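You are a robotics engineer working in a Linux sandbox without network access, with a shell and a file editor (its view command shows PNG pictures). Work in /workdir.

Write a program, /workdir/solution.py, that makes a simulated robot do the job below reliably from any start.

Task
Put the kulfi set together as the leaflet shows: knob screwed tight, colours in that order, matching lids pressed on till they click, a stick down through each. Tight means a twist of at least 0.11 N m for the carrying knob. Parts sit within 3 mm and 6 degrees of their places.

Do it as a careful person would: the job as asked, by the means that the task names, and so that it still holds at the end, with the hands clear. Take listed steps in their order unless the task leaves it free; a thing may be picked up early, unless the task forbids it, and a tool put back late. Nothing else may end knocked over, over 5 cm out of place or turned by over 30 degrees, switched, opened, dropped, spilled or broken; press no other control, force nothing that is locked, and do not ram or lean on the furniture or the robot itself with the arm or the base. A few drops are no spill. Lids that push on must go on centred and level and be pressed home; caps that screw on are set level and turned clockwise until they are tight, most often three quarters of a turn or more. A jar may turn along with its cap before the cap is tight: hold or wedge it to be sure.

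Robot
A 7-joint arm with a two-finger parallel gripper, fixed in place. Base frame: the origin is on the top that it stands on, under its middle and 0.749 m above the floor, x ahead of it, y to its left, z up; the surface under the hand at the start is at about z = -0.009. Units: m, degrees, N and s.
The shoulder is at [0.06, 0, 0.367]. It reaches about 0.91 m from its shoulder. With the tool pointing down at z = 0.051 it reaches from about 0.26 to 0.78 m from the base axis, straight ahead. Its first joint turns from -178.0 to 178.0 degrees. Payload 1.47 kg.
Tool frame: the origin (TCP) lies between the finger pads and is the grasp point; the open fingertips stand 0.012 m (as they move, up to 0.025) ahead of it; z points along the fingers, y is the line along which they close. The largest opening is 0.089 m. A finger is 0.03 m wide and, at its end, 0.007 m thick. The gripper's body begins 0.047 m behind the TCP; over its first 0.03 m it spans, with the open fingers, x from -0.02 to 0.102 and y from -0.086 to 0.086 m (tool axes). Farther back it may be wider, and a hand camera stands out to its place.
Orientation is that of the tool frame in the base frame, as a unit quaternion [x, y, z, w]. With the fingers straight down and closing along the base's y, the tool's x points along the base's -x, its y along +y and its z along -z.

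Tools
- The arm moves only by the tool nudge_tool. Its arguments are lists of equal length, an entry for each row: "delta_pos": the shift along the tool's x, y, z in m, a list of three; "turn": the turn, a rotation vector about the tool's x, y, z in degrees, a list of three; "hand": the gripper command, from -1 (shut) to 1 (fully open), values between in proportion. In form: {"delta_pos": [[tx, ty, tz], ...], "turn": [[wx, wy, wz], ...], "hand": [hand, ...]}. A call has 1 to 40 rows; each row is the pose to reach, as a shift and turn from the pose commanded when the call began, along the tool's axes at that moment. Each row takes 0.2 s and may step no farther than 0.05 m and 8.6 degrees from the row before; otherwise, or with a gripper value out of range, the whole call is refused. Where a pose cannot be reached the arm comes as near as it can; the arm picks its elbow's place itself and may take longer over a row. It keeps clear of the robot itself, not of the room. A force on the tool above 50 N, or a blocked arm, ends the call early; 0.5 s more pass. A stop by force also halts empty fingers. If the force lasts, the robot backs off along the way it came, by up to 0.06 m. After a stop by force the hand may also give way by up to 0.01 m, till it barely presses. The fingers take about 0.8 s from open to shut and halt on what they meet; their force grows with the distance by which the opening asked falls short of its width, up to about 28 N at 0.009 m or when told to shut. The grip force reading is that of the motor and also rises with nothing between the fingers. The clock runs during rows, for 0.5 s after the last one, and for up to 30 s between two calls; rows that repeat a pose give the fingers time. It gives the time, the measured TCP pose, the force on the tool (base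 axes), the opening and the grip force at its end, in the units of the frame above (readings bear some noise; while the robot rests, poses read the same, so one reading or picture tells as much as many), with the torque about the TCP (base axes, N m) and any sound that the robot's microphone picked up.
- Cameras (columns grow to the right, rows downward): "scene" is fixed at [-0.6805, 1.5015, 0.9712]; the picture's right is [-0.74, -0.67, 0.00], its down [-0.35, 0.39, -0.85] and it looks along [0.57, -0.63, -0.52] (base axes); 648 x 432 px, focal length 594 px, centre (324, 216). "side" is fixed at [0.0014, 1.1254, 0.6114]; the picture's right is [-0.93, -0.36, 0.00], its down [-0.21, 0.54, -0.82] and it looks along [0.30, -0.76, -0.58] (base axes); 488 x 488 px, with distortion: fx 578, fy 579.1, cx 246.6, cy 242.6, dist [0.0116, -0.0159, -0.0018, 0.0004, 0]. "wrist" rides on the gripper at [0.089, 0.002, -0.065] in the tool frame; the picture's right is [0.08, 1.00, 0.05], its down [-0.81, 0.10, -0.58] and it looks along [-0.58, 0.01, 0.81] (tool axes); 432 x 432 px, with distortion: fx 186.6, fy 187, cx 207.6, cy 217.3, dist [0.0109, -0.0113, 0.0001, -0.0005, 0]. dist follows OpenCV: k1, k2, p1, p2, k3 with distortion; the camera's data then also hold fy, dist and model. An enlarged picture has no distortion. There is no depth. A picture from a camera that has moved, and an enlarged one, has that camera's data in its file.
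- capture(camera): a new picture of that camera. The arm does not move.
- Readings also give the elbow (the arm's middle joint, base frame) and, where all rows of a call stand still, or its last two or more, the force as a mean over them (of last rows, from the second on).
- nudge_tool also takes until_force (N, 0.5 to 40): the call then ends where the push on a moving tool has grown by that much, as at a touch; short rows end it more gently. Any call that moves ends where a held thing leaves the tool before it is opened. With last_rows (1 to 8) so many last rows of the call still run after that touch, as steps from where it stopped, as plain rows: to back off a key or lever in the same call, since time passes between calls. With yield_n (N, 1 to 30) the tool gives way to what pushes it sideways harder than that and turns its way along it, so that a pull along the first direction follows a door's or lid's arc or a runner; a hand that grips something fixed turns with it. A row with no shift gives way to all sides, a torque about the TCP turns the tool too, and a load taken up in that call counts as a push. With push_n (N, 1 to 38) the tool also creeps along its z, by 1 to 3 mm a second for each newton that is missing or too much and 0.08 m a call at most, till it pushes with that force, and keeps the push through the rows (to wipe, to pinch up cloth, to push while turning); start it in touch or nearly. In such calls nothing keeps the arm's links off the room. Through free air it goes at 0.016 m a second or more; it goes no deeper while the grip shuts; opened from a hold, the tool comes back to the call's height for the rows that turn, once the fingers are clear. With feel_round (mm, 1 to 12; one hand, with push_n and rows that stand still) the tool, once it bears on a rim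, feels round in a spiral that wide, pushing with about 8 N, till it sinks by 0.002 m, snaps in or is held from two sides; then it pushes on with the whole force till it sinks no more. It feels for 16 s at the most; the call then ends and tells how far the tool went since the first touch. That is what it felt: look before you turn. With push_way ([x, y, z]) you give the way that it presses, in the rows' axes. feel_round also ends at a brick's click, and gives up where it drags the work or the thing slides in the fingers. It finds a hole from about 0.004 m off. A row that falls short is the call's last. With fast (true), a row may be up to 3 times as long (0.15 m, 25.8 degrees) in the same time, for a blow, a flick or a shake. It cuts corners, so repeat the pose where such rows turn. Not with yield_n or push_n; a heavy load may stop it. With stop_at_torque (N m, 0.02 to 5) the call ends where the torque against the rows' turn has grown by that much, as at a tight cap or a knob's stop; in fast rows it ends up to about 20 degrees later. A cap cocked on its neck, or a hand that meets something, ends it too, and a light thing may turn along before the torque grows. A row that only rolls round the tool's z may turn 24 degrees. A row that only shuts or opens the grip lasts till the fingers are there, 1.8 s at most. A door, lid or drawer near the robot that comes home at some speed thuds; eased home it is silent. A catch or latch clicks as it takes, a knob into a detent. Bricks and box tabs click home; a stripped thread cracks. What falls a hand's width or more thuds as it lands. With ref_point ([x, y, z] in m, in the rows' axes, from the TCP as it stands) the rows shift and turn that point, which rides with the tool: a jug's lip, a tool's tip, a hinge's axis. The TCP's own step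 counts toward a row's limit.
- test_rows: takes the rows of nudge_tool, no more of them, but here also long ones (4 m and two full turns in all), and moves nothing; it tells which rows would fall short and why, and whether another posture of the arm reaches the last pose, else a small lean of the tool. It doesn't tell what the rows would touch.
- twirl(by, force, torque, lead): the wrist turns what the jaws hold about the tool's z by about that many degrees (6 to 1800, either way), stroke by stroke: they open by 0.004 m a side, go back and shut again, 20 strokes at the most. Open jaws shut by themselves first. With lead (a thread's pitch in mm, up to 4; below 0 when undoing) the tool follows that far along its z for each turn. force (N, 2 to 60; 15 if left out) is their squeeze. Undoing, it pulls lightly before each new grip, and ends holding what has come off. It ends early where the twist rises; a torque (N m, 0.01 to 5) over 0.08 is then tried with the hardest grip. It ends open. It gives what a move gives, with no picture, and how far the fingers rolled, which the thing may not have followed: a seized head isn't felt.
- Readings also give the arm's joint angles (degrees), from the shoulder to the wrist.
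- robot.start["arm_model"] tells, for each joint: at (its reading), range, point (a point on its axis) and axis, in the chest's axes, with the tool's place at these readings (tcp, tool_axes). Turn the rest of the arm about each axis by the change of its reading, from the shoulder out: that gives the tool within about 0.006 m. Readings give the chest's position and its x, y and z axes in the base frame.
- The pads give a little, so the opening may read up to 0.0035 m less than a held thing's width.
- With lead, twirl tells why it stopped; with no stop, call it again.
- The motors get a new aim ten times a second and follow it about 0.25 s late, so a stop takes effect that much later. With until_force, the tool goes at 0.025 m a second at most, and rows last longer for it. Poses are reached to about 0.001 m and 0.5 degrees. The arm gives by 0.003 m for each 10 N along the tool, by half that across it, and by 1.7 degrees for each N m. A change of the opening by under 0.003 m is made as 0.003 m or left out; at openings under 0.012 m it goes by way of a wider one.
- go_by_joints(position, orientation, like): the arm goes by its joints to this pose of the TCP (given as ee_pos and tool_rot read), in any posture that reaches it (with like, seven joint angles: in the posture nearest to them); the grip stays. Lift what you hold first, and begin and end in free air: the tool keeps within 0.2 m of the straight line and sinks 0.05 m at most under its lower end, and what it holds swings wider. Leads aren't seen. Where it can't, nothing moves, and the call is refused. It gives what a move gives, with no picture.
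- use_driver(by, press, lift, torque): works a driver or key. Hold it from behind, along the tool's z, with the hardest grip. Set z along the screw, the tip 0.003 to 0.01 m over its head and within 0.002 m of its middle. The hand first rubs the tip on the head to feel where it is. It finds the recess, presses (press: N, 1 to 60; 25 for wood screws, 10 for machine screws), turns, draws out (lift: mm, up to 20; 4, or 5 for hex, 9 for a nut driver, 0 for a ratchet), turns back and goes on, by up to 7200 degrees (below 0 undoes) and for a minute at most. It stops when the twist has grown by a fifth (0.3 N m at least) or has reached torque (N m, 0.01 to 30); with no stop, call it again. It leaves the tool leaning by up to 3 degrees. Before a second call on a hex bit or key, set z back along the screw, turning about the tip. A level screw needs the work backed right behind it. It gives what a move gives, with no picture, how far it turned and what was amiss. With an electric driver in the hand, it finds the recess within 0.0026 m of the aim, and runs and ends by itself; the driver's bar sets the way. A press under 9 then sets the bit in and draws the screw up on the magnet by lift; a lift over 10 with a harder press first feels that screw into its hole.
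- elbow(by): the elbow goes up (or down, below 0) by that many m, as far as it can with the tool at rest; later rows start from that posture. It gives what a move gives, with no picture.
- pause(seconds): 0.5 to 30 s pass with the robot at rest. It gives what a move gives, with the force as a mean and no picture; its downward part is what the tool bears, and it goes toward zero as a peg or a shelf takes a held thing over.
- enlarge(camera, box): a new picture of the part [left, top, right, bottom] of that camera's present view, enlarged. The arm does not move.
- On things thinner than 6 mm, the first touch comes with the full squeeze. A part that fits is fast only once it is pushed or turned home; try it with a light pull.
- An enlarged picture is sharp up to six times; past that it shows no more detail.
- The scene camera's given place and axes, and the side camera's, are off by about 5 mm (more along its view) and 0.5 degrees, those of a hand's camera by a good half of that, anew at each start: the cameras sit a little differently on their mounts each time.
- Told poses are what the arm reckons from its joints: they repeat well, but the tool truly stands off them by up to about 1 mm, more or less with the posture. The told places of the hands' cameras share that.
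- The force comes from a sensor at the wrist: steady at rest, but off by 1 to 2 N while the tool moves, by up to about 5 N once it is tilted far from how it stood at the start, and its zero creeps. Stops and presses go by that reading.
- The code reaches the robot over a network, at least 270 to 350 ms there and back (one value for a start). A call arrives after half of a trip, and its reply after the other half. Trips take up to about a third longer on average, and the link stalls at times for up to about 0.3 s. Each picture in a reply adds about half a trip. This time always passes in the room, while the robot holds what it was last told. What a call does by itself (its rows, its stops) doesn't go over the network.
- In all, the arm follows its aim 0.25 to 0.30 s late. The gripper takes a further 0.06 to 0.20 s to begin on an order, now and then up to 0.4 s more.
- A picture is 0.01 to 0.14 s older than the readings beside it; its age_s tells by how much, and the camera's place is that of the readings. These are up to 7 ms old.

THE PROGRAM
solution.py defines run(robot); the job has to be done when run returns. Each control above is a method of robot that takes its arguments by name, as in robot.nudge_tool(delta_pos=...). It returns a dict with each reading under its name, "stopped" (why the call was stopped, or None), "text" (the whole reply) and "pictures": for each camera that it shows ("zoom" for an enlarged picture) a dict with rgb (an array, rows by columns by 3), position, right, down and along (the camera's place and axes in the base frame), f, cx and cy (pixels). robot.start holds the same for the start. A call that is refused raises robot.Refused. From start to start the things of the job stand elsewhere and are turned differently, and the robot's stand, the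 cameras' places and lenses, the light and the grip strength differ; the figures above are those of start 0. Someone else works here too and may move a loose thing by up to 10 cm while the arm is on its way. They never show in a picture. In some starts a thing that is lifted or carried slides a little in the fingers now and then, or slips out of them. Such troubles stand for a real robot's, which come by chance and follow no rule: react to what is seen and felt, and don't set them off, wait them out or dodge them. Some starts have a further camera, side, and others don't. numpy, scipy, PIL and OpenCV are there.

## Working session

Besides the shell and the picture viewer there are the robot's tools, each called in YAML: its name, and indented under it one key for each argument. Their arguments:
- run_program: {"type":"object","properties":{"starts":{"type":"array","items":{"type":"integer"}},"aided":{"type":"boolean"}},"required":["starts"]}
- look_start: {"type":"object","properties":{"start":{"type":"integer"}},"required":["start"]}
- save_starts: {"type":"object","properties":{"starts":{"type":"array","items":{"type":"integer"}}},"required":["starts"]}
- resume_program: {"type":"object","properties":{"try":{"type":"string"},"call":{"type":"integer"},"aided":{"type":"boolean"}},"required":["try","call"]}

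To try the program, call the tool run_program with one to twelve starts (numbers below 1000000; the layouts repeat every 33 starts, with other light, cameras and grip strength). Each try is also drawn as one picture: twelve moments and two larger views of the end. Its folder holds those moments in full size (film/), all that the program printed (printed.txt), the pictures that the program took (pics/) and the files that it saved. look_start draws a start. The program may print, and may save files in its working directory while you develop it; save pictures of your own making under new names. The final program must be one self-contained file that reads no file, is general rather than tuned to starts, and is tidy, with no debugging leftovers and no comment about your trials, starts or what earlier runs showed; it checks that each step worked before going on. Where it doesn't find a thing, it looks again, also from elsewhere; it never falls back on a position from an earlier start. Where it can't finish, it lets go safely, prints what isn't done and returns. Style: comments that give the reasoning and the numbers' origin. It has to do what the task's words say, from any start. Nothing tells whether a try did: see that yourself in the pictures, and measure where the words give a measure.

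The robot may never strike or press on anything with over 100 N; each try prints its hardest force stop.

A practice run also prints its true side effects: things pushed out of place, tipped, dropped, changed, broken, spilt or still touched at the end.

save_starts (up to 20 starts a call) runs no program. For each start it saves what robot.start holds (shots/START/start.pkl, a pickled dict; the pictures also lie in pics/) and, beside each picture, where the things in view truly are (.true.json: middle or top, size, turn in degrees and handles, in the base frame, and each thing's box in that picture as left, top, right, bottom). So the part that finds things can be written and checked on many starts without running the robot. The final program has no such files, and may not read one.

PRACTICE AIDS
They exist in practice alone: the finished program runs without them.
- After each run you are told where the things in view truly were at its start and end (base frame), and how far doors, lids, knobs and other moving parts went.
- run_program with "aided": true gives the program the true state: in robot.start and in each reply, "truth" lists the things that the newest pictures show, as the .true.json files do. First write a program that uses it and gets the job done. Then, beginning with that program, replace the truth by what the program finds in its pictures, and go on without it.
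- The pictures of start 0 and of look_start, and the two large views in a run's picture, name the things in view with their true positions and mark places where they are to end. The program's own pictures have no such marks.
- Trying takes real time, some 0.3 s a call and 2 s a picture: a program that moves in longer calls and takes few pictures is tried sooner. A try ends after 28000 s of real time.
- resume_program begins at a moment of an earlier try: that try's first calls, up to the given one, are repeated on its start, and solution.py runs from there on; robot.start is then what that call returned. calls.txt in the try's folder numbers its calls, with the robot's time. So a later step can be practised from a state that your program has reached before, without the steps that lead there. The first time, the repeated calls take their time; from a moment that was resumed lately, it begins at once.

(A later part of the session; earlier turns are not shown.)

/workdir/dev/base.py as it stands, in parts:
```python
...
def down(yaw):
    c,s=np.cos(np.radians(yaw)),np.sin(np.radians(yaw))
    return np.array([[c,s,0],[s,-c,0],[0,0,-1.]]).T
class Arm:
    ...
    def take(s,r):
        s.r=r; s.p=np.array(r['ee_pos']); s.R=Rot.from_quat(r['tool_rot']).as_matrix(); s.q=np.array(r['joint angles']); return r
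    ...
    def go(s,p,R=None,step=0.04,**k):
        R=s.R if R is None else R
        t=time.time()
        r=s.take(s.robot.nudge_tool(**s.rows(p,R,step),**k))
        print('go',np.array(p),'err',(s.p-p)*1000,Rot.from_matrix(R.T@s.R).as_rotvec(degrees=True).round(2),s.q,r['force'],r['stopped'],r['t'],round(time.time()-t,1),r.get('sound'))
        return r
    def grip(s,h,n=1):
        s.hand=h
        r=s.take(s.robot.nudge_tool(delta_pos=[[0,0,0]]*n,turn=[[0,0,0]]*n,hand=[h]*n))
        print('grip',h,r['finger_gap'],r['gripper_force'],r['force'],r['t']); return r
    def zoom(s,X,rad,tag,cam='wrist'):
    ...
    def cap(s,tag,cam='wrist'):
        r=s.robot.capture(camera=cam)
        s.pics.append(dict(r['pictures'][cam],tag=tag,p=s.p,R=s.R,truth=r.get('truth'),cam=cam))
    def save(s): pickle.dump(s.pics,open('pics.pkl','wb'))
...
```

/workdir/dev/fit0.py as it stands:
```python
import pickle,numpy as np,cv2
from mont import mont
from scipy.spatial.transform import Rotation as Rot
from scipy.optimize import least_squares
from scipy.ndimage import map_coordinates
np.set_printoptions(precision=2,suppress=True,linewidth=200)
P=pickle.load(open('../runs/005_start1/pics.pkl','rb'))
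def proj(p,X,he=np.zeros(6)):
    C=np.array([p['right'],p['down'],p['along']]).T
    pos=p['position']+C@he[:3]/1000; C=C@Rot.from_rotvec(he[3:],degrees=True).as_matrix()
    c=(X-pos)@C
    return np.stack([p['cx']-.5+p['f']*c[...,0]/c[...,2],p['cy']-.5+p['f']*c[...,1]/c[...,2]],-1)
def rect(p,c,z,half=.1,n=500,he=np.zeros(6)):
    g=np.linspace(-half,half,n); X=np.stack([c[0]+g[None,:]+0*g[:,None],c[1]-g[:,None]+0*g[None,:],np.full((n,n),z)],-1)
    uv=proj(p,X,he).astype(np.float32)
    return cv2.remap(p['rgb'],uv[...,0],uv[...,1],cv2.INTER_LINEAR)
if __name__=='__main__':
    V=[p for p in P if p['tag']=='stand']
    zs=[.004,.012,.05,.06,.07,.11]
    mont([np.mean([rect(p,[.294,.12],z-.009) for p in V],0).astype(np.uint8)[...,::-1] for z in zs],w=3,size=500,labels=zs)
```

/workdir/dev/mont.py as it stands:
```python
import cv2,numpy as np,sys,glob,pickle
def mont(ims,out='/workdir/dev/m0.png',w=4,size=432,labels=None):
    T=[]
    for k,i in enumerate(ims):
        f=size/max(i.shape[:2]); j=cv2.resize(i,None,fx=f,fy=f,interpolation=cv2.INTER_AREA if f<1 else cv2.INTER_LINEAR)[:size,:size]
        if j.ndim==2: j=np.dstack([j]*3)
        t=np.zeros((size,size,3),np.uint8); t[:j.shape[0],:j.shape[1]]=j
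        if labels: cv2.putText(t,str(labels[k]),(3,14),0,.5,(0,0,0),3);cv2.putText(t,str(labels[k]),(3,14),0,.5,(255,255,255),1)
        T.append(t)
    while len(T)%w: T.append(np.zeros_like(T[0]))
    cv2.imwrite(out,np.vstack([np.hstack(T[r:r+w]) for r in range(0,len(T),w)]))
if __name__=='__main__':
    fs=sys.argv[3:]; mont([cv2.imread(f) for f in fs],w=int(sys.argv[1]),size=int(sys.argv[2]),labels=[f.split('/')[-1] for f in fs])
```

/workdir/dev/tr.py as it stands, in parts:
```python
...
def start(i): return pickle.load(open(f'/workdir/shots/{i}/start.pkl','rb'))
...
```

View /workdir/dev/m1.png

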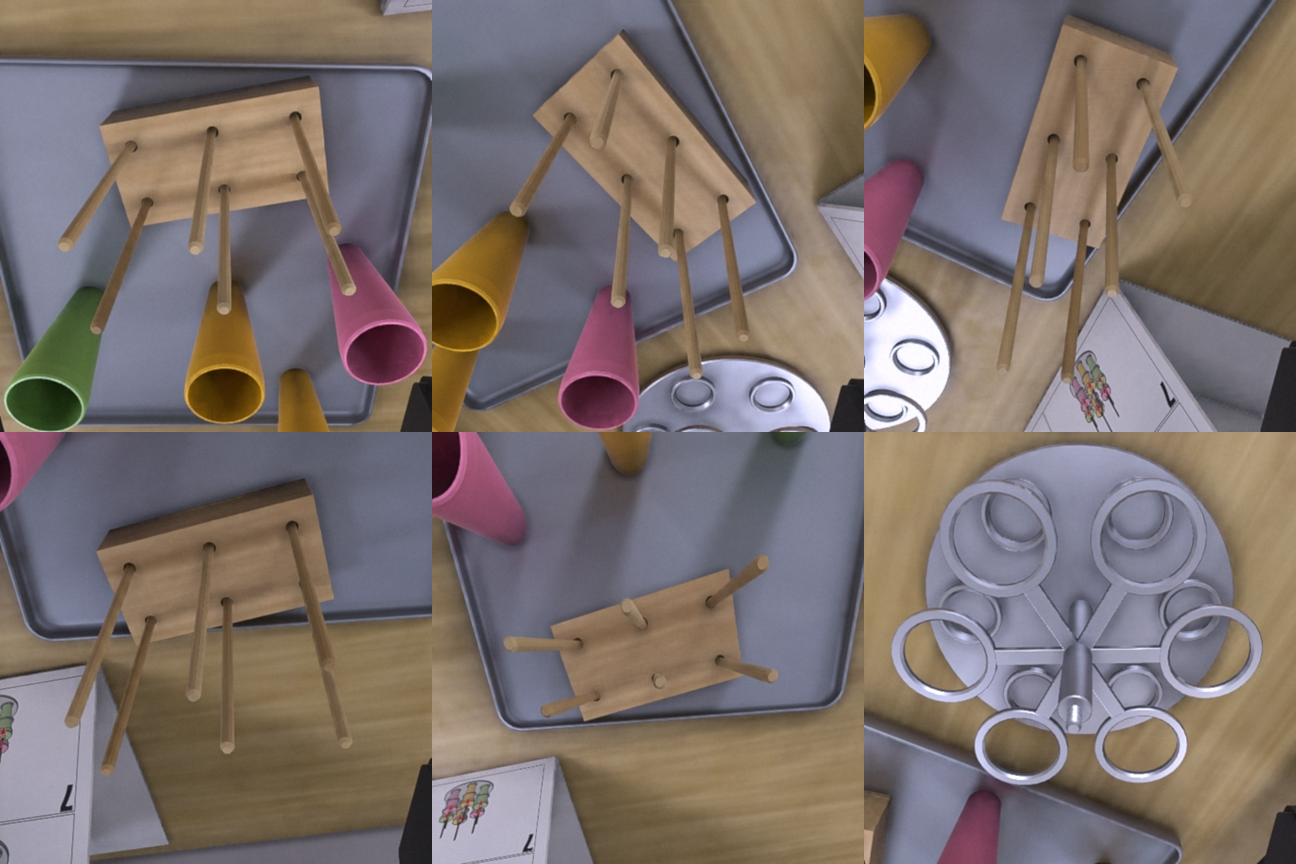

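```bash
cd /workdir/dev; cat > fit1.py <<'E'
from fit0 import *
P2=pickle.load(open('../runs/007_start1/pics.pkl','rb'))
def circ(c,r,n=48):
    a=np.arange(n)*2*np.pi/n; d=np.stack([np.cos(a),np.sin(a),0*a],1)
    return np.array(c)+r*d,d
def edges(p,uv,nrm,w):
    if 'g' not in p: p['g']=cv2.GaussianBlur(p['rgb'].astype(np.float32),(0,0),.7)
    t=np.arange(-w-1,w+1.01,.25)
    q=(uv[:,None]+t[None,:,None]*nrm[:,None]).astype(np.float32)
    I=cv2.remap(p['g'],q[...,0],q[...,1],cv2.INTER_CUBIC,borderMode=cv2.BORDER_REPLICATE)
    g=np.linalg.norm(I[:,4:]-I[:,:-4],axis=2); t=t[2:-2]
    pk=(g[:,1:-1]>=g[:,2:])&(g[:,1:-1]>g[:,:-2]); sc=pk*np.sqrt(g[:,1:-1])*np.exp(-.5*(t[1:-1]/w*1.5)**2)
    k=sc.argmax(1); i=np.arange(len(k)); a,b,c=g[i,k],g[i,k+1],g[i,k+2]
    off=t[k+1]+.125*(a-c)/np.minimum(a-2*b+c,-1e-6)
    H,W=p['rgb'].shape[:2]
    ok=(sc.max(1)>0)&(b>4)&(uv>3).all(1)&(uv<[W-3,H-3]).all(1)
    return uv+off[:,None]*nrm,ok
def fit(V,model,par,free,ws,show=None,prior=None):
    par=dict(par)
    def he(p,q): return np.array([q['h%d'%i] for i in range(6)]) if p['cam']=='wrist' else np.array([q.get(p['cam']+'%d'%i,0) for i in range(6)])
    for w in ws:
        M=[]
        for p in V:
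            X,T,vis=model(par,p['position']); uv=proj(p,X,he(p,par)); t=proj(p,X+T*1e-4,he(p,par))-uv; n=t[:,::-1]*[1,-1]; n/=np.linalg.norm(n,axis=1)[:,None]
            e,ok=edges(p,uv,n,w); M.append((e,n,ok&vis))
        def res(x):
            q=dict(par,**dict(zip(free,x)))
            r=[(((proj(p,model(q,p['position'])[0],he(p,q))-e)*n).sum(1))[ok] for p,(e,n,ok) in zip(V,M)]
            return np.concatenate(r)
        s=least_squares(res,[par[k] for k in free],loss='cauchy',f_scale=max(.3,w/5),max_nfev=8)
        par.update(zip(free,s.x))
    print({k:round(float(par[k]),2) for k in free},'med',np.median(abs(s.fun)))
    if show:
        ims=[]
        for p in V[:show] if isinstance(show,int) else [V[i] for i in show]:
            im=cv2.resize(p['rgb'][...,::-1],None,fx=2,fy=2); X,T,vis=model(par,p['position'])
            for u in proj(p,X,he(p,par))[vis]: cv2.circle(im,tuple(np.round((u+.5)*2-.5).astype(int)),1,(0,0,255),-1)
            ims.append(im)
        mont(ims,w=2,size=864)
    return par
def cat(L): return [np.concatenate(x) for x in zip(*L)]
def rim(c,r,eye,side,n=48):
    X,d=circ(np.array(c)/1000,r/1000,n); f=((eye-X)*d).sum(1)
    return X,np.cross(d,[0,0,1]),(f*side>=0)
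def stand(q,eye):
    L=[]
    for k in range(6):
        a=np.radians(q['yaw']+60*k); c=np.array([q['x']+q['R']*np.cos(a),q['y']+q['R']*np.sin(a),q['z']+q['zt']])
        L+=[rim(c,q['ro'],eye,-1),rim(c,q['ri'],eye,1),rim(c-[0,0,q['th']],q['ro'],eye,1),rim(c-[0,0,q['th']],q['ri2'],eye,-1)]
    L+=[rim([q['x'],q['y'],q['z']+q['zb']],q['rb'],eye,-1,120)]
    return cat(L)
if __name__=='__main__':
    V=[p for p in P+P2 if p['tag']=='stand' and p['cam']=='wrist']
    H=['h%d'%i for i in range(6)]
    par=dict(x=294,y=120,z=-8.8,yaw=-90.5,R=63.5,zt=70,ro=24.3,ri=20.3,ri2=20.3,th=4,zb=8,rb=90,**{h:0 for h in H})
    H.remove('h2')
    par=fit(V,stand,par,['x','y','yaw','R','zt','zb']+H,[8,8,6,6,4,4,3])
    par=fit(V,stand,par,['x','y','yaw','R','zt','zb','ro','ri','ri2','th','rb']+H,[3,2,2,1.5],show=[7,8,10,11])
    pickle.dump(par,open('par.pkl','wb'))
E
time python3 fit1.py
```

```text
{'x': 294.23, 'y': 120.27, 'yaw': -90.42, 'R': 64.4, 'zt': 66.68, 'zb': 6.48, 'h0': 0.46, 'h1': -1.35, 'h3': 0.08, 'h4': -0.04, 'h5': -0.24} med 0.6045191503682797
{'x': 294.22, 'y': 120.25, 'yaw': -90.5, 'R': 64.33, 'zt': 66.11, 'zb': 7.73, 'ro': 24.49, 'ri': 20.92, 'ri2': 19.67, 'th': 1.39, 'rb': 89.47, 'h0': 0.4, 'h1': -2.16, 'h3': -0.09, 'h4': -0.04, 'h5': -0.18} med 0.3201817638102814
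real	0m14.247s
user	0m20.086s
sys	0m0.237s
```

View /workdir/dev/m0.png

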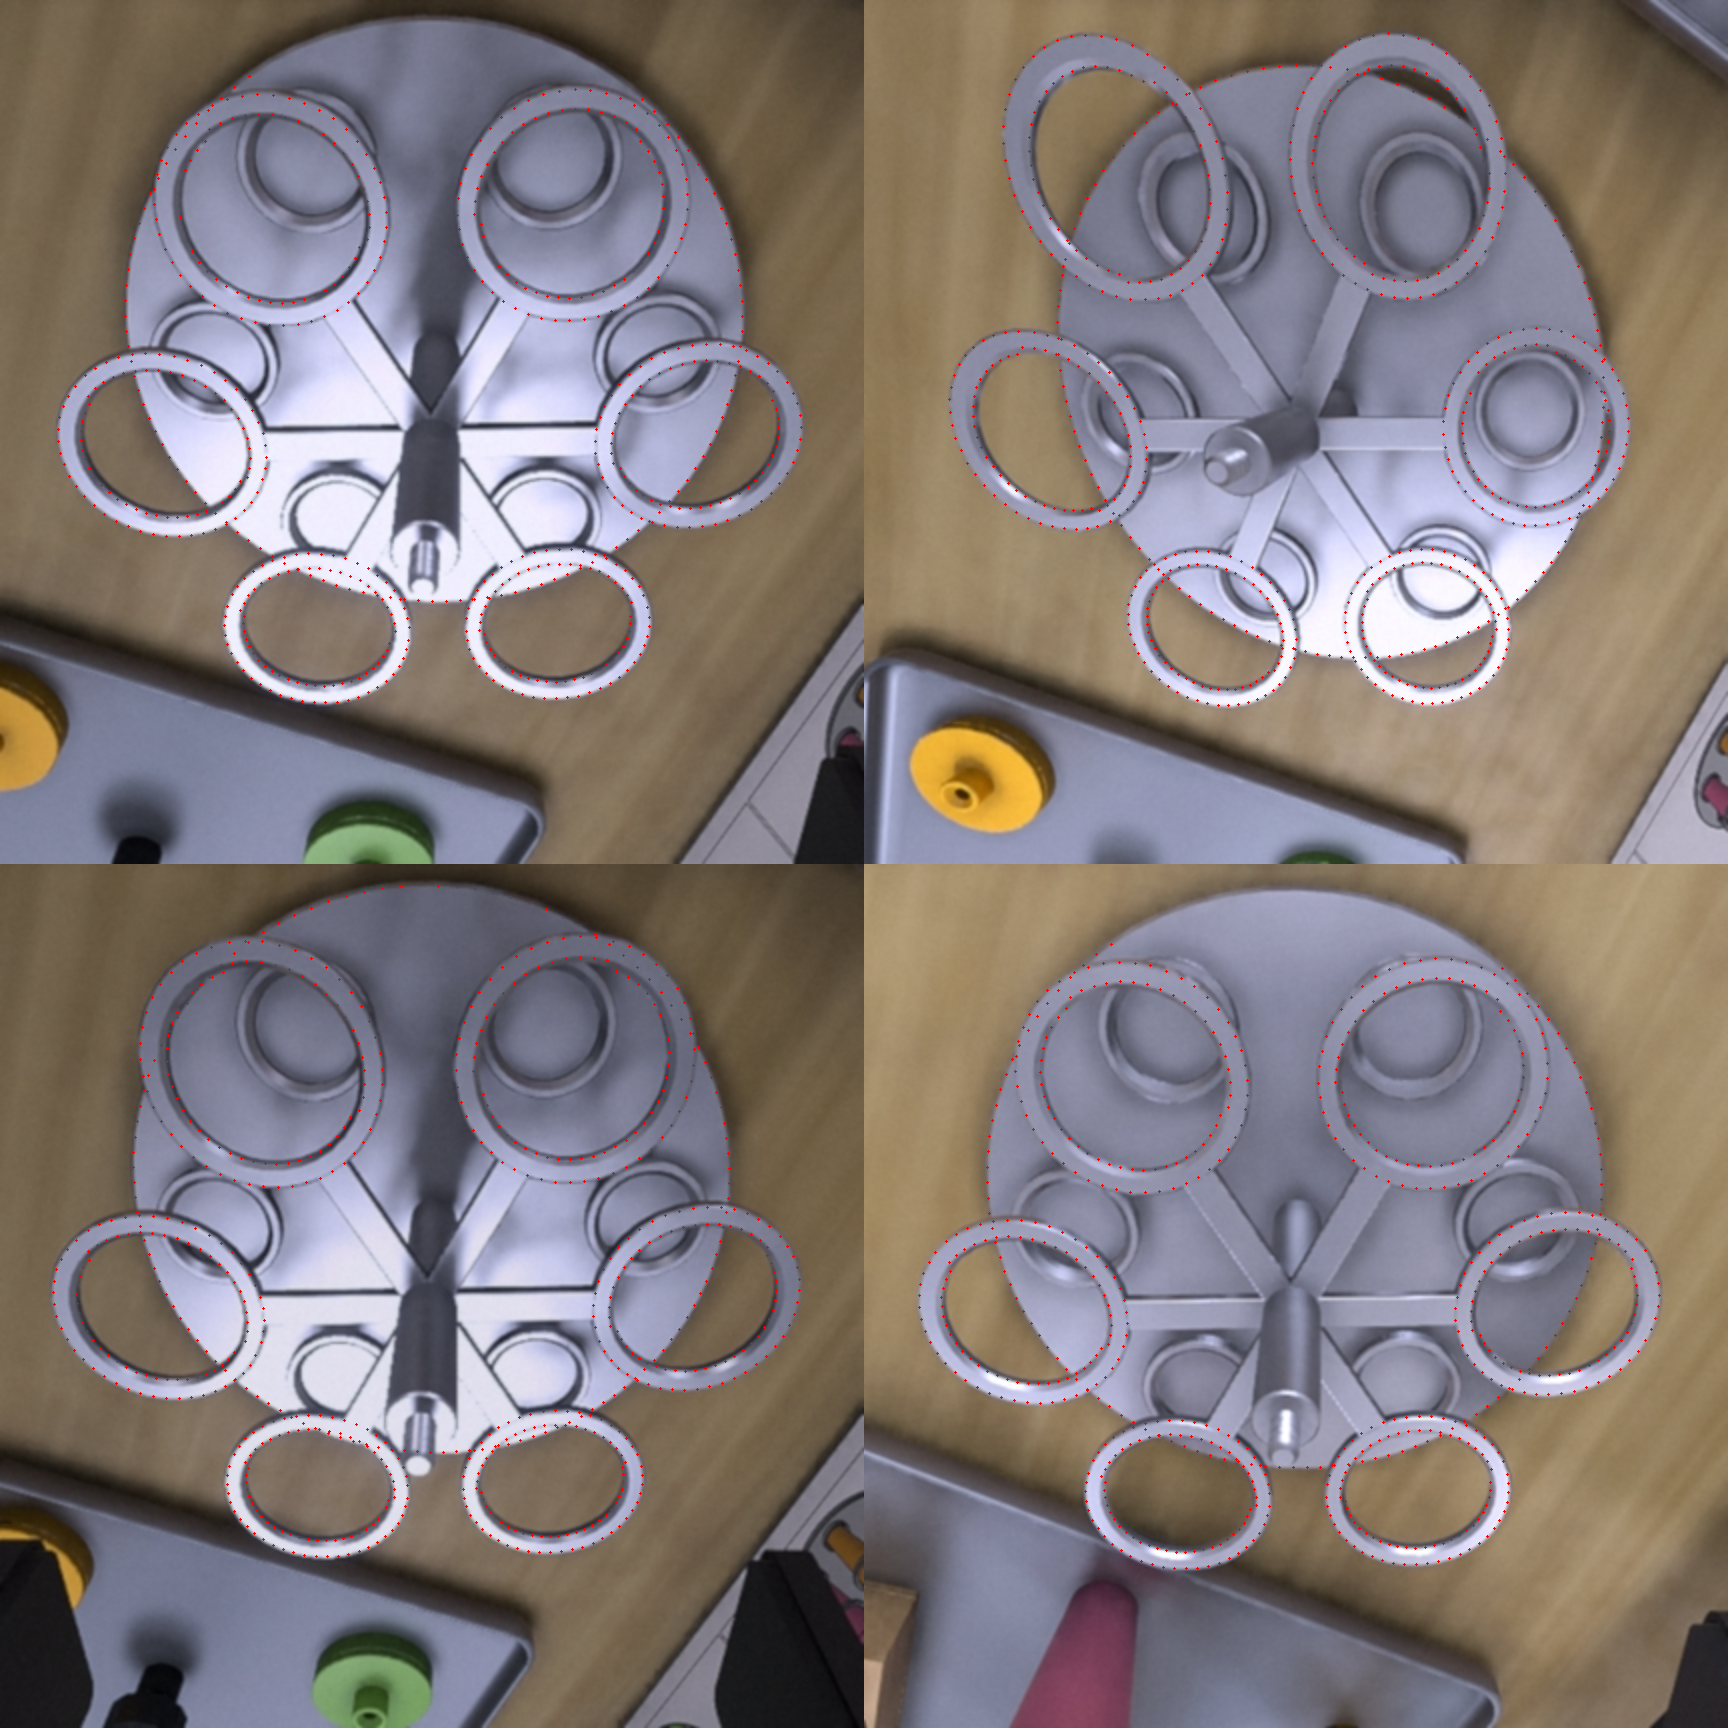

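```bash
cd /workdir/dev; cat > fit2.py <<'E'
from fit1 import *
par=pickle.load(open('par.pkl','rb'))
def stand2(q,eye):
    L=[]
    for k in range(6):
        a=np.radians(q['yaw']+60*k); c=np.array([q['x']+q['R']*np.cos(a),q['y']+q['R']*np.sin(a),q['z']+q['zt']])
        L+=[rim(c,q['ro'],eye,-1),rim(c,q['ri'],eye,-1),rim(c-[0,0,q['th']],q['ri2'],eye,-1),rim(c-[0,0,q['ch']],q['ri2'],eye,1)]
    L+=[rim([q['x'],q['y'],q['z']+q['zb']],q['rb'],eye,0,120)]
    return cat(L)
V=[p for p in P+P2 if p['tag']=='stand' and p['cam']=='wrist']
H=['h0','h1','h2','h3','h4','h5']
par.update(th=4,ch=1.5,ri=21.2,zt=66)
par=fit(V,stand2,par,['x','y','yaw','R','zb','ro','ri','ri2','th','ch','rb']+H,[3,2,2,1.5,1.5,1.5,1])
he=np.array([par[h] for h in H]); print(he)
pickle.dump(par,open('par2.pkl','wb'))
for p in V:
    q=fit([p],stand2,par,['x','y','z','yaw'],[2,1.5,1])
def prof(V,cs,rs,zs):
    out=np.zeros((len(zs),len(rs)))
    a=np.arange(64)*np.pi/32; d=np.stack([np.cos(a),np.sin(a),0*a],1); T=np.cross(d,[0,0,1])
    for p in V:
        g=cv2.GaussianBlur(p['rgb'].astype(np.float32),(0,0),.7); gx=cv2.Sobel(g,-1,1,0,ksize=1); gy=cv2.Sobel(g,-1,0,1,ksize=1)
        for c in cs:
          for i,z in enumerate(zs):
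            X=(np.array(c)+[0,0,z]+rs[:,None,None]*d)/1000; uv=proj(p,X,he); t=proj(p,X+T*1e-4,he)-uv; t/=np.linalg.norm(t,axis=-1,keepdims=True); uv=uv.astype(np.float32)
            G=cv2.remap(gx,uv[...,0],uv[...,1],1)*t[...,1:]-cv2.remap(gy,uv[...,0],uv[...,1],1)*t[...,:1]
            out[i]+=np.sqrt(np.linalg.norm(G,axis=-1)).mean(1)
    out/=len(V)*len(cs)
    from scipy.ndimage import maximum_filter
    pk=np.argwhere((out==maximum_filter(out,7))); pk=sorted(pk,key=lambda k:-out[tuple(k)])[:9]
    print([(round(float(rs[j]),1),round(float(zs[i]),1),round(float(out[i,j]),2)) for i,j in pk])
    return (255*((out-out.min())/np.ptp(out))**2).astype(np.uint8)[::-1]
cs=[[par['x']+par['R']*np.cos(a),par['y']+par['R']*np.sin(a),par['z']] for a in np.radians(par['yaw']+60*np.arange(6))]
ims=[prof(V,cs,np.arange(16,28,.1),np.arange(58,70,.1)),prof(V,cs,np.arange(8,22,.1),np.arange(4,20,.1))]
ims+=[prof([p for p in P2 if p['tag']=='stud'],[[par['x'],par['y'],par['z']]],np.arange(.5,12,.1),np.arange(108,128,.1))]
def one(r,z,side=0): return lambda q,eye: rim([q['x'],q['y'],q['z']+q['zz']],q['r'],eye,side,96)
for name,r,z in [('lid',25.3,11),('kulfi mould',20.5,98),('knob',15.7,31)]:
    W=[p for p in P2 if p['tag']==name and p['cam']=='wrist']; t=[t for t in W[0]['truth'] if name in t['name']][-1]
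    q=dict(par,x=t['centre'][0]*1000,y=t['centre'][1]*1000,z=par['z']+4,r=r,zz=z)
    q=fit(W,one(r,z,-1),q,['x','y'],[20,14,10])
    q=fit(W,one(r,z,-1),q,['x','y','r','zz'],[8,5,3,2,2])
    ims+=[prof(W,[[q['x'],q['y'],q['z']]],np.arange(1,28,.15),np.arange(-2,40,.15) if z<50 else np.arange(75,102,.15))]
mont(ims,w=3,size=450)
mont([p['rgb'][...,::-1] for p in P2 if p['cam']!='wrist'],'m1.png',w=4,size=480)
E
time python3 fit2.py
```

```text
{'x': 294.23, 'y': 120.26, 'yaw': -90.53, 'R': 64.32, 'zb': 7.56, 'ro': 24.47, 'ri': 20.82, 'ri2': 19.6, 'th': 3.63, 'ch': 3.1, 'rb': 89.45, 'h0': 0.48, 'h1': -2.27, 'h2': 0.18, 'h3': -0.1, 'h4': -0.06, 'h5': -0.17} med 0.30734650071587843
[ 0.48 -2.27  0.18 -0.1  -0.06 -0.17]
{'x': 294.25, 'y': 120.2, 'z': -8.7, 'yaw': -90.53} med 0.19161897904691882
{'x': 294.4, 'y': 120.18, 'z': -8.4, 'yaw': -90.54} med 0.20260002878510602
{'x': 294.26, 'y': 120.23, 'z': -8.73, 'yaw': -90.55} med 0.21623586325617516
{'x': 294.04, 'y': 120.43, 'z': -8.56, 'yaw': -90.53} med 0.21248068847887686
{'x': 294.25, 'y': 120.27, 'z': -9.14, 'yaw': -90.51} med 0.18788941355575087
{'x': 294.14, 'y': 120.06, 'z': -9.3, 'yaw': -90.49} med 0.18839843300199227
{'x': 294.23, 'y': 120.1, 'z': -9.03, 'yaw': -90.48} med 0.18761081821225198
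{'x': 294.23, 'y': 120.53, 'z': -8.75, 'yaw': -90.54} med 0.20232188334804274
{'x': 294.43, 'y': 120.32, 'z': -8.77, 'yaw': -90.53} med 0.23678142304694325
{'x': 294.07, 'y': 120.3, 'z': -8.66, 'yaw': -90.52} med 0.21977405034912506
{'x': 294.11, 'y': 120.41, 'z': -8.52, 'yaw': -90.52} med 0.2027676364289911
{'x': 294.04, 'y': 120.41, 'z': -8.83, 'yaw': -90.5} med 0.19463904395432147
{'x': 294.42, 'y': 120.3, 'z': -8.95, 'yaw': -90.51} med 0.21044046140772327
{'x': 293.93, 'y': 120.36, 'z': -9.11, 'yaw': -90.54} med 0.18584765450181487
{'x': 294.18, 'y': 120.29, 'z': -8.89, 'yaw': -90.5} med 0.1944841740343499
[(20.9, 65.7, 7.85), (24.6, 65.4, 7.8), (20.5, 63.7, 7.36), (19.7, 62.3, 6.41), (22.7, 69.9, 4.72), (16.3, 62.4, 2.43)]
[(16.2, 12.4, 6.86), (14.4, 7.0, 5.83), (18.0, 11.9, 5.8), (17.0, 9.0, 5.77), (14.0, 10.5, 5.75), (16.4, 4.0, 5.72), (18.5, 7.5, 5.28), (19.9, 18.3, 4.14)]
[(2.1, 123.8, 6.24), (6.7, 111.7, 6.1), (2.8, 122.8, 4.97), (3.1, 112.4, 4.36), (1.3, 109.8, 3.96), (3.2, 116.0, 3.69), (3.1, 117.7, 3.68), (3.2, 117.0, 3.65), (1.4, 117.2, 3.57)]
{'x': 370.05, 'y': -80.21} med 0.7620476245624714
{'x': 369.97, 'y': -80.42, 'r': 25.31, 'zz': 11.31} med 0.42779186909331846
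[(2.9, 19.9, 7.67), (25.6, 10.7, 6.02), (5.5, 22.6, 5.8), (2.3, 15.4, 4.84), (2.6, 17.3, 4.62), (7.0, 22.4, 4.55), (25.9, 8.6, 4.44), (7.3, 21.7, 4.43), (2.6, 25.7, 4.37)]
{'x': 169.57, 'y': 317.55} med 0.7402491594633895
{'x': 169.54, 'y': 317.58, 'r': 20.18, 'zz': 98.26} med 0.5957237512647766
[(20.2, 98.3, 9.69), (22.0, 96.6, 7.25), (21.4, 98.4, 6.97), (21.2, 99.9, 6.43), (20.8, 95.3, 5.53), (22.4, 89.0, 5.07), (23.2, 86.4, 4.74), (21.5, 82.2, 3.68), (21.2, 86.6, 3.63)]
{'x': 290.21, 'y': -126.0} med 0.940273619892273
{'x': 290.18, 'y': -126.0, 'r': 15.58, 'zz': 31.97} med 0.643644856831143
[(15.7, 31.6, 7.74), (11.8, 35.8, 5.15), (16.0, 19.3, 3.58), (14.2, 38.9, 3.31), (16.1, 22.4, 3.24), (17.5, 23.5, 3.19), (16.1, 15.1, 2.77), (16.3, 11.6, 2.72), (8.8, -0.8, 2.51)]
real	0m36.232s
user	0m40.647s
sys	0m0.162s
```

View /workdir/dev/m0.png

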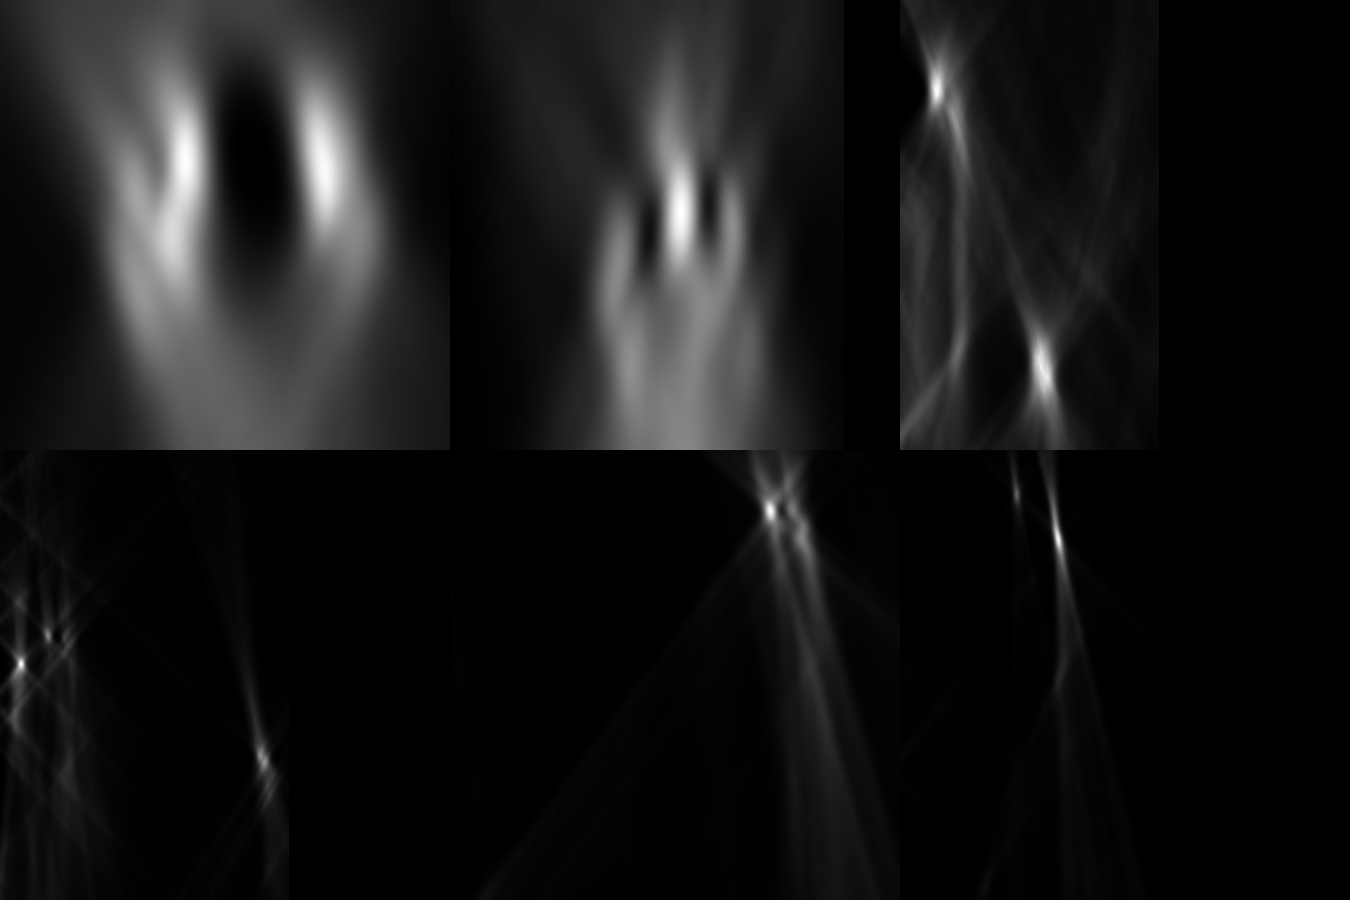

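View /workdir/dev/m1.png

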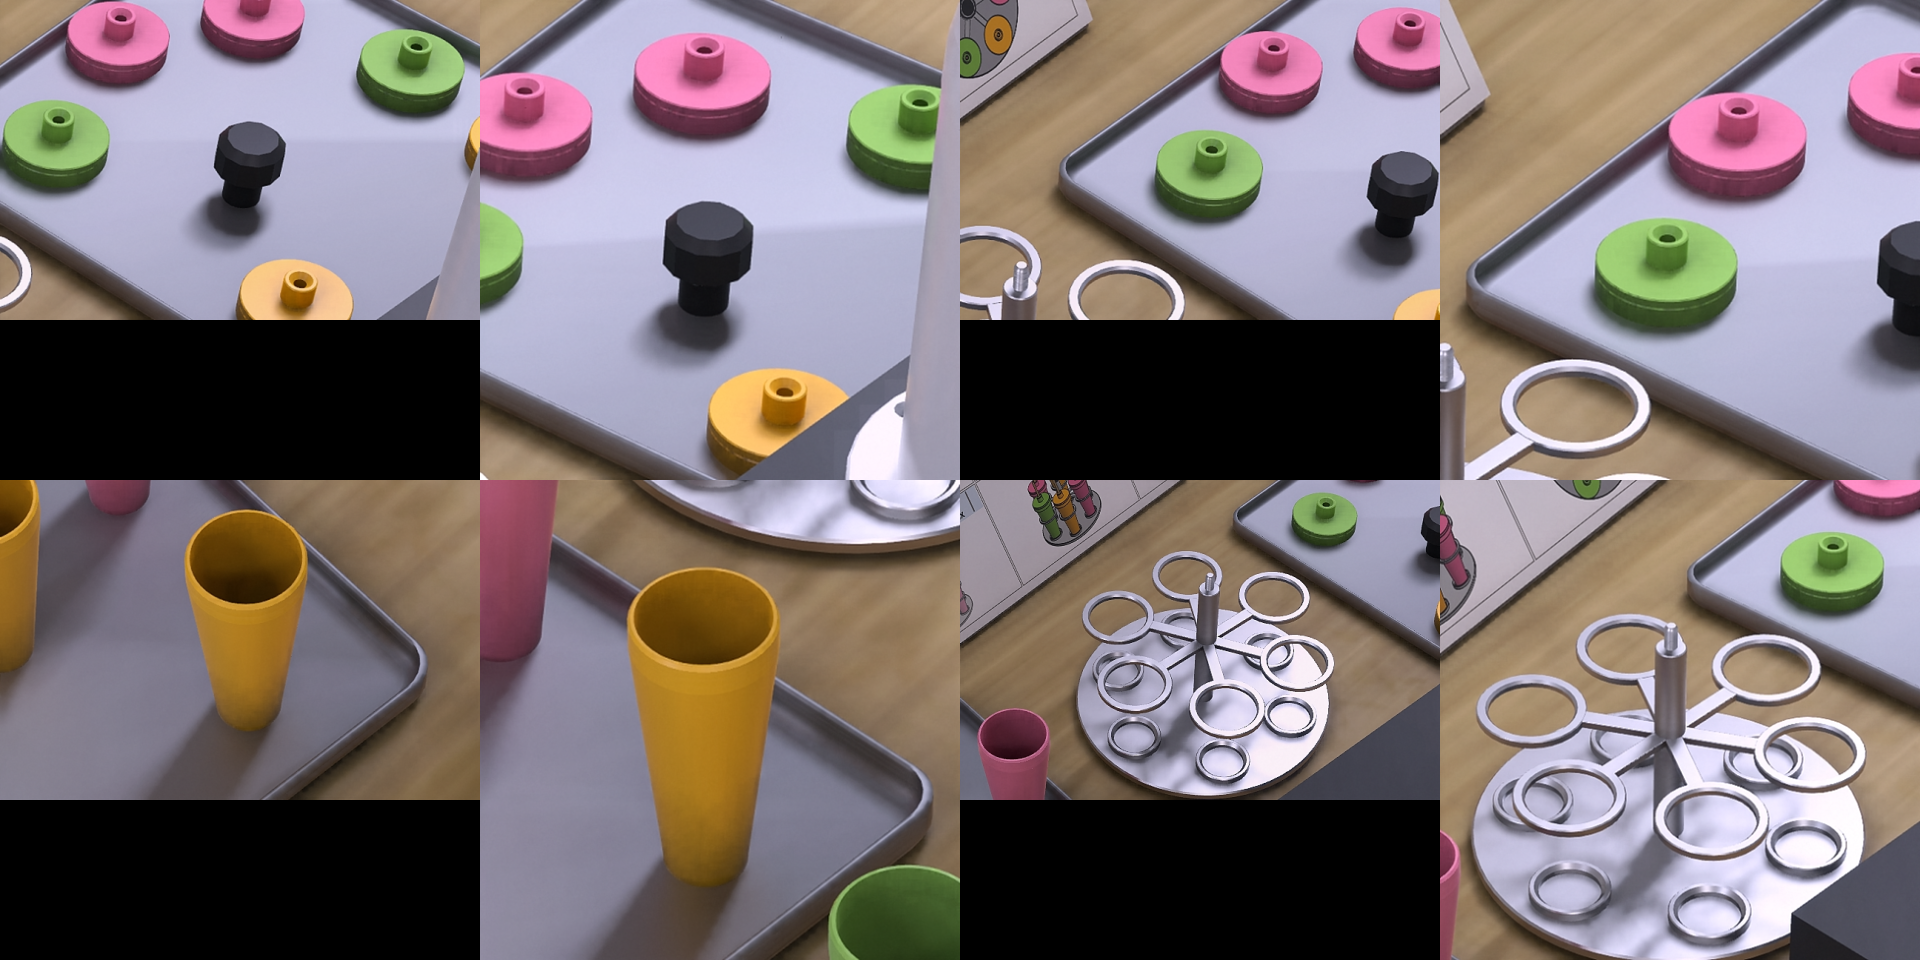

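```bash
cd /workdir/dev; cat > stiff.py <<'E'
import pickle,numpy as np
from scipy.spatial.transform import Rotation as Rot
from scipy.optimize import least_squares,nnls
np.set_printoptions(precision=2,suppress=True,linewidth=200)
M,log=pickle.load(open('../runs/007_start1/log.pkl','rb'))
def fk(q):
    R=np.eye(3); t=np.zeros(3); A=[];Pt=[]
    for i in range(7):
        a=np.array(M['axis'][i]); p=np.array(M['point'][i]); A.append(R@a); Pt.append(R@p+t)
        Q=Rot.from_rotvec(a/np.linalg.norm(a)*np.radians(q[i]-M['at'][i])).as_matrix()
        t=t+R@(p-Q@p); R=R@Q
    tcp=R@M['tcp']+t; A=np.array(A)
    return tcp+[0,0,.367],R@np.array(M['tool_axes']).T,np.vstack([np.cross(A,tcp-np.array(Pt)).T,A.T]),np.array(Pt),A
print(fk(np.zeros(7))[3]*1000,fk(np.zeros(7))[4],fk(np.zeros(7))[0]*1000,fk(np.zeros(7))[1])
rows=[];ys=[]
for k,(D,W,r) in enumerate(log):
    if D is None: r0=r; R0=Rot.from_quat(r['tool_rot']); print(r['joint angles'],(fk(r['joint angles'])[0]-r['ee_pos'])*1000); continue
    if k<14: continue
    dp=np.array(r['ee_pos'])-(r0['ee_pos']+R0.apply(D)); dw=(Rot.from_quat(r['tool_rot'])*(R0*Rot.from_rotvec(W,degrees=True)).inv()).as_rotvec()
    F=np.r_[np.array(r['mean force'])-r0['mean force'],np.array(r['moment'])-r0['moment']]
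    J=fk(r['joint angles'])[2]; tau=J.T@F
    wt=np.array([1000]*3+[150]*3)
    rows.append(J*tau*wt[:,None]); ys.append(np.r_[dp,dw]*wt)
    print(dp*1000,np.degrees(dw),F,tau)
A=np.vstack(rows); y=np.concatenate(ys); c,_=nnls(A,y); print(1/np.maximum(c,1e-6)); print((A@c-y).reshape(-1,6))
E
python3 stiff.py
```

```text
[[ 60.     0.     0.  ]
 [ 60.     0.     0.  ]
 [ 60.02  -0.05 293.01]
 [112.55   0.01 293.04]
 [ 35.06  -0.01 635.6 ]
 [ 35.06  -0.01 635.6 ]
 [-40.91  -0.02 732.62]] [[ 0.  0.  1.]
 [-0.  1.  0.]
 [ 0. -0.  1.]
 [-0.  1.  0.]
 [ 0. -0.  1.]
 [ 0.  1.  0.]
 [ 0. -0.  1.]] [ -40.94    0.01 1249.42] [[-1. -0.  0.]
 [ 0. -1. -0.]
 [ 0. -0.  1.]]
[-151.0, 5.4, 141.3, 175.6, -21.0, 9.6, -79.0] [0.3  0.14 0.12]
[-72.5, -49.8, 158.1, 104.7, 33.0, 31.6, 4.1] [-0.9   1.03  0.69]
[ 0.   -0.01  2.9 ] [-0.16  0.04  0.  ] [-0.56 -3.45  6.32 -0.09  0.05 -0.01] [ 0.16  2.07 -0.4  -0.   -0.05  0.44  0.01]
[ 0.   -0.03  5.9 ] [-0.16  0.04  0.  ] [-1.18 -7.25 13.06 -0.16  0.04  0.02] [ 0.38  4.24 -0.83  0.02 -0.17  0.9  -0.02]
[0.   0.06 8.9 ] [-0.16  0.04  0.  ] [ -1.76 -10.88  19.65  -0.18   0.03   0.02] [ 0.56  6.44 -1.3  -0.03 -0.25  1.28 -0.02]
[-0.55 -0.14  8.89] [-0.16  0.04 -0.1 ] [ -3.08 -11.93  20.32  -0.19   0.01  -0.03] [ 1.19  6.59 -0.59  0.16 -0.17  1.61  0.03]
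[0.95 2.36 8.91] [-0.06  0.1  -0.1 ] [-0.94 -6.1  16.94 -0.25  0.06  0.01] [ 0.28  6.52 -1.62 -1.54 -0.16  0.41 -0.01]
[-1.    1.81  8.9 ] [-0.11  0.2  -0.1 ] [-3.16 -8.13 18.3  -0.23  0.03 -0.04] [ 1.37  6.77 -0.41 -1.13 -0.05  0.98  0.04]
[1.5  0.41 8.9 ] [-0.26 -0.02 -0.1 ] [ -0.65 -10.01  19.07  -0.24  -0.01   0.02] [-0.02  6.26 -1.98 -0.14 -0.33  1.05 -0.02]
[0.4  1.06 8.9 ] [-0.17 -0.05 -0.1 ] [-1.62 -7.87 18.03 -0.24  0.01  0.01] [ 0.58  6.55 -1.3  -1.03 -0.19  0.76 -0.01]
[-0.1   1.26  8.9 ] [-0.08  0.03 -0.1 ] [-1.62 -7.49 17.65 -0.21  0.16 -0.03] [ 0.56  6.53 -1.29 -1.13 -0.08  0.76  0.03]
[0.1  1.26 8.9 ] [-0.62  0.24  0.  ] [-2.05 -8.71 18.6  -0.41  0.18  0.02] [ 0.8   6.49 -0.95 -0.67 -0.16  1.18 -0.02]
[0.2  1.46 8.9 ] [-0.05 -0.23 -0.1 ] [-1.89 -8.22 17.99  0.05 -0.07 -0.02] [ 0.69  6.7  -1.3  -1.15 -0.14  0.61  0.02]
[0.2  1.26 8.9 ] [-0.16  0.04 -0.1 ] [-1.75 -8.   17.97 -0.17  0.02  0.02] [ 0.66  6.56 -1.26 -1.04 -0.18  0.76 -0.02]
[0.2  1.28 4.9 ] [-0.16  0.04 -0.1 ] [-0.99 -3.2   9.19 -0.09  0.02  0.01] [ 0.43  3.67 -0.63 -1.   -0.05  0.2  -0.01]
[-67.3, -27.5, 168.1, 153.0, 89.9, 5.5, -137.8] [-0.31  0.27  0.16]
[0.  0.  2.9] [ 0.11 -0.03  0.  ] [-0.74 -1.24 11.48 -0.02  0.01  0.05] [ 0.21  2.4  -0.31 -0.24  0.   -0.62 -0.05]
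[ 0.  -0.1  5.9] [ 0.22 -0.06  0.  ] [-1.67 -2.42 23.32 -0.1   0.01  0.01] [ 0.39  4.89 -0.66 -0.52  0.08 -1.23 -0.01]
[ 0.  -0.1  8.9] [ 0.22 -0.06  0.  ] [-2.48 -3.63 34.57 -0.18 -0.01  0.02] [ 0.58  7.16 -0.98 -0.66  0.12 -1.86 -0.02]
[ 1.3  -0.85  8.9 ] [ 0.22 -0.06  0.  ] [ 0.17 -5.23 35.02 -0.13  0.08  0.08] [-0.12  6.48 -1.9   0.5   0.18 -2.37 -0.08]
[-1.3   0.65  8.9 ] [ 0.22 -0.06  0.  ] [-5.06 -4.16 35.99 -0.21  0.   -0.04] [ 1.2   7.66 -0.09 -0.78  0.18 -1.28  0.04]
[-0.75 -1.3   8.9 ] [ 0.    0.   -0.11] [-3.88 -6.79 37.17 -0.21  0.06  0.02] [ 0.86  6.97 -0.44  0.76  0.26 -1.44 -0.02]
[0.65 1.2  8.9 ] [ 0.3  -0.2  -0.11] [-0.89 -2.39 33.93 -0.13 -0.01  0.06] [ 0.23  7.25 -1.59 -1.2   0.03 -2.27 -0.06]
[0.1 0.2 8.9] [ 0.22 -0.1  -0.11] [-1.48 -3.88 34.41 -0.06  0.03  0.04] [ 0.32  7.02 -1.34 -0.54  0.13 -1.95 -0.04]
[-0.2 -0.3  8.9] [ 0.09 -0.1  -0.11] [-0.91 -3.99 35.45 -0.19  0.03  0.07] [ 0.19  7.19 -1.42 -0.29  0.12 -2.34 -0.07]
[ 0.  -0.1  8.9] [ 0.06 -0.5  -0.11] [-0.92 -3.69 36.94 -0.34 -0.31  0.03] [ 0.17  7.41 -1.64 -0.41  0.13 -2.67 -0.03]
[-0.1 -0.1  8.9] [ 0.6   0.32 -0.11] [-0.02 -4.38 34.8  -0.06  0.17  0.06] [-0.06  6.99 -1.69 -0.12  0.18 -2.3  -0.06]
[ 0.  -0.1  8.9] [ 0.22 -0.06 -0.11] [-0.62 -4.06 35.64 -0.18 -0.08  0.06] [ 0.1   7.16 -1.6  -0.27  0.14 -2.42 -0.06]
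[0.  0.  4.9] [ 0.14  0.08 -0.11] [-1.3  -1.74 20.15 -0.1  -0.06  0.03] [ 0.33  4.34 -0.56 -0.61  0.04 -1.17 -0.03]
[1000000.       532.8      653.56 1000000.        19.79     252.75      13.71]
[[-0.06  0.88 -0.95  0.66 -0.08  0.18]
 [ 0.06  1.72 -1.9   0.81 -0.28  1.2 ]
 [ 0.14  2.62 -2.78  1.09 -0.36  1.64]
 [-0.37  2.67 -2.89  1.05  0.13  0.96]
 [-0.44  1.3  -2.37  1.49 -0.44  1.13]
 [-0.23  1.57 -2.59  1.53  0.06  0.07]
 [-0.35  2.29 -2.71  1.31 -0.69  2.31]
 [-0.25  2.25 -2.51  1.56 -0.01  1.36]
 [-0.12  2.17 -2.56  1.48  0.17  0.27]
 [-0.55  1.65 -2.78  2.51 -0.5   1.09]
 [-0.16  2.13 -2.31  1.43  0.62  0.72]
 [-0.12  2.05 -2.52  1.52 -0.21  1.43]
 [-0.28  0.83 -1.28  1.22 -0.04  0.62]
 [ 0.17  1.59 -1.62  0.42 -0.05  0.46]
 [ 0.37  3.12 -3.29  0.92 -0.08 -0.66]
 [ 0.6   4.53 -5.07  1.61 -0.23 -0.9 ]
 [ 0.53  4.88 -5.13  1.57 -0.68 -0.84]
 [ 0.71  3.8  -5.1   1.68  0.26 -1.8 ]
 [ 0.74  5.18 -5.33  2.19 -0.07 -1.55]
 [ 0.62  3.59 -4.84  1.41 -0.16  0.38]
 [ 0.81  4.27 -5.09  1.68 -0.2  -0.55]
 [ 1.71  4.76 -4.8   1.98 -0.55 -0.17]
 [ 1.93  4.85 -4.59  2.2   0.31 -0.67]
 [ 1.79  4.39 -4.88  0.67 -1.64 -0.76]
 [ 1.71  4.65 -4.78  1.72 -0.7  -0.44]
 [ 0.46  2.82 -2.53  0.96 -0.51  0.2 ]]
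```

```bash
cd /workdir; cat shots/8/pics/000_side.json; cat dev/base.py > solution.py; cat >> solution.py <<'E'
def run(robot):
    a=Arm(robot); w=a.w
    a.go([a.p[0],a.p[1],.42])
    azs=np.arange(-105,106,35)
    if a.p[1]>0: azs=azs[::-1]
    for az in azs:
        u=np.array([np.cos(np.radians(az)),np.sin(np.radians(az)),0])
        R=down(az)@Rot.from_euler('y',18,degrees=True).as_matrix()
        p=np.array([.06,0,.42])+.35*u
        try: r=a.take(robot.go_by_joints(position=p.tolist(),orientation=Rot.from_matrix(R).as_quat().tolist(),like=[float(az),-45,0,140,0,65,0]))
        except robot.Refused as e: print(az,e); continue
        print(r['t'],a.q,r['stopped'])
        h=w['f']*.72
        robot.enlarge(camera='wrist',box=[w['cx']-h,0,w['cx']+h,2*h])
    s=a.sd
    if s['position'][2]<.36 and abs(robot.start['ee_pos'][0]+.0338)<.001:
        p=s['position']+s['along']*.5; p[2]=s['position'][2]-.03
        d=s['position']-p; yaw=np.degrees(np.arctan2(d[1],d[0]))
        a.go([p[0],p[1],.42],down(yaw))
        for y,h in [(0,1),(0,.2),(0,-.4),(0,-1),(90,-1)]:
            a.go(p,down(yaw+y)); a.grip(h); a.zoom(a.p+[0,0,.02],.1,'hand','side'); a.cap('hand','side')
        a.go(p-[0,0,.09],down(yaw+90)); a.cap('hand','side')
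        a.save()
E
```

```text
{"position": [-0.2661, 0.9333, 0.3885], "right": [-0.8148, -0.5798, 0.0], "down": [-0.1791, 0.2517, -0.9511], "along": [0.5514, -0.7749, -0.3089], "f": 657.6, "cx": 234.7, "cy": 237.7, "fy": 658.3, "dist": [0.0821, -0.0128, -0.0014, 0.0004, 0], "model": "radial", "age_s": 0.056}
```

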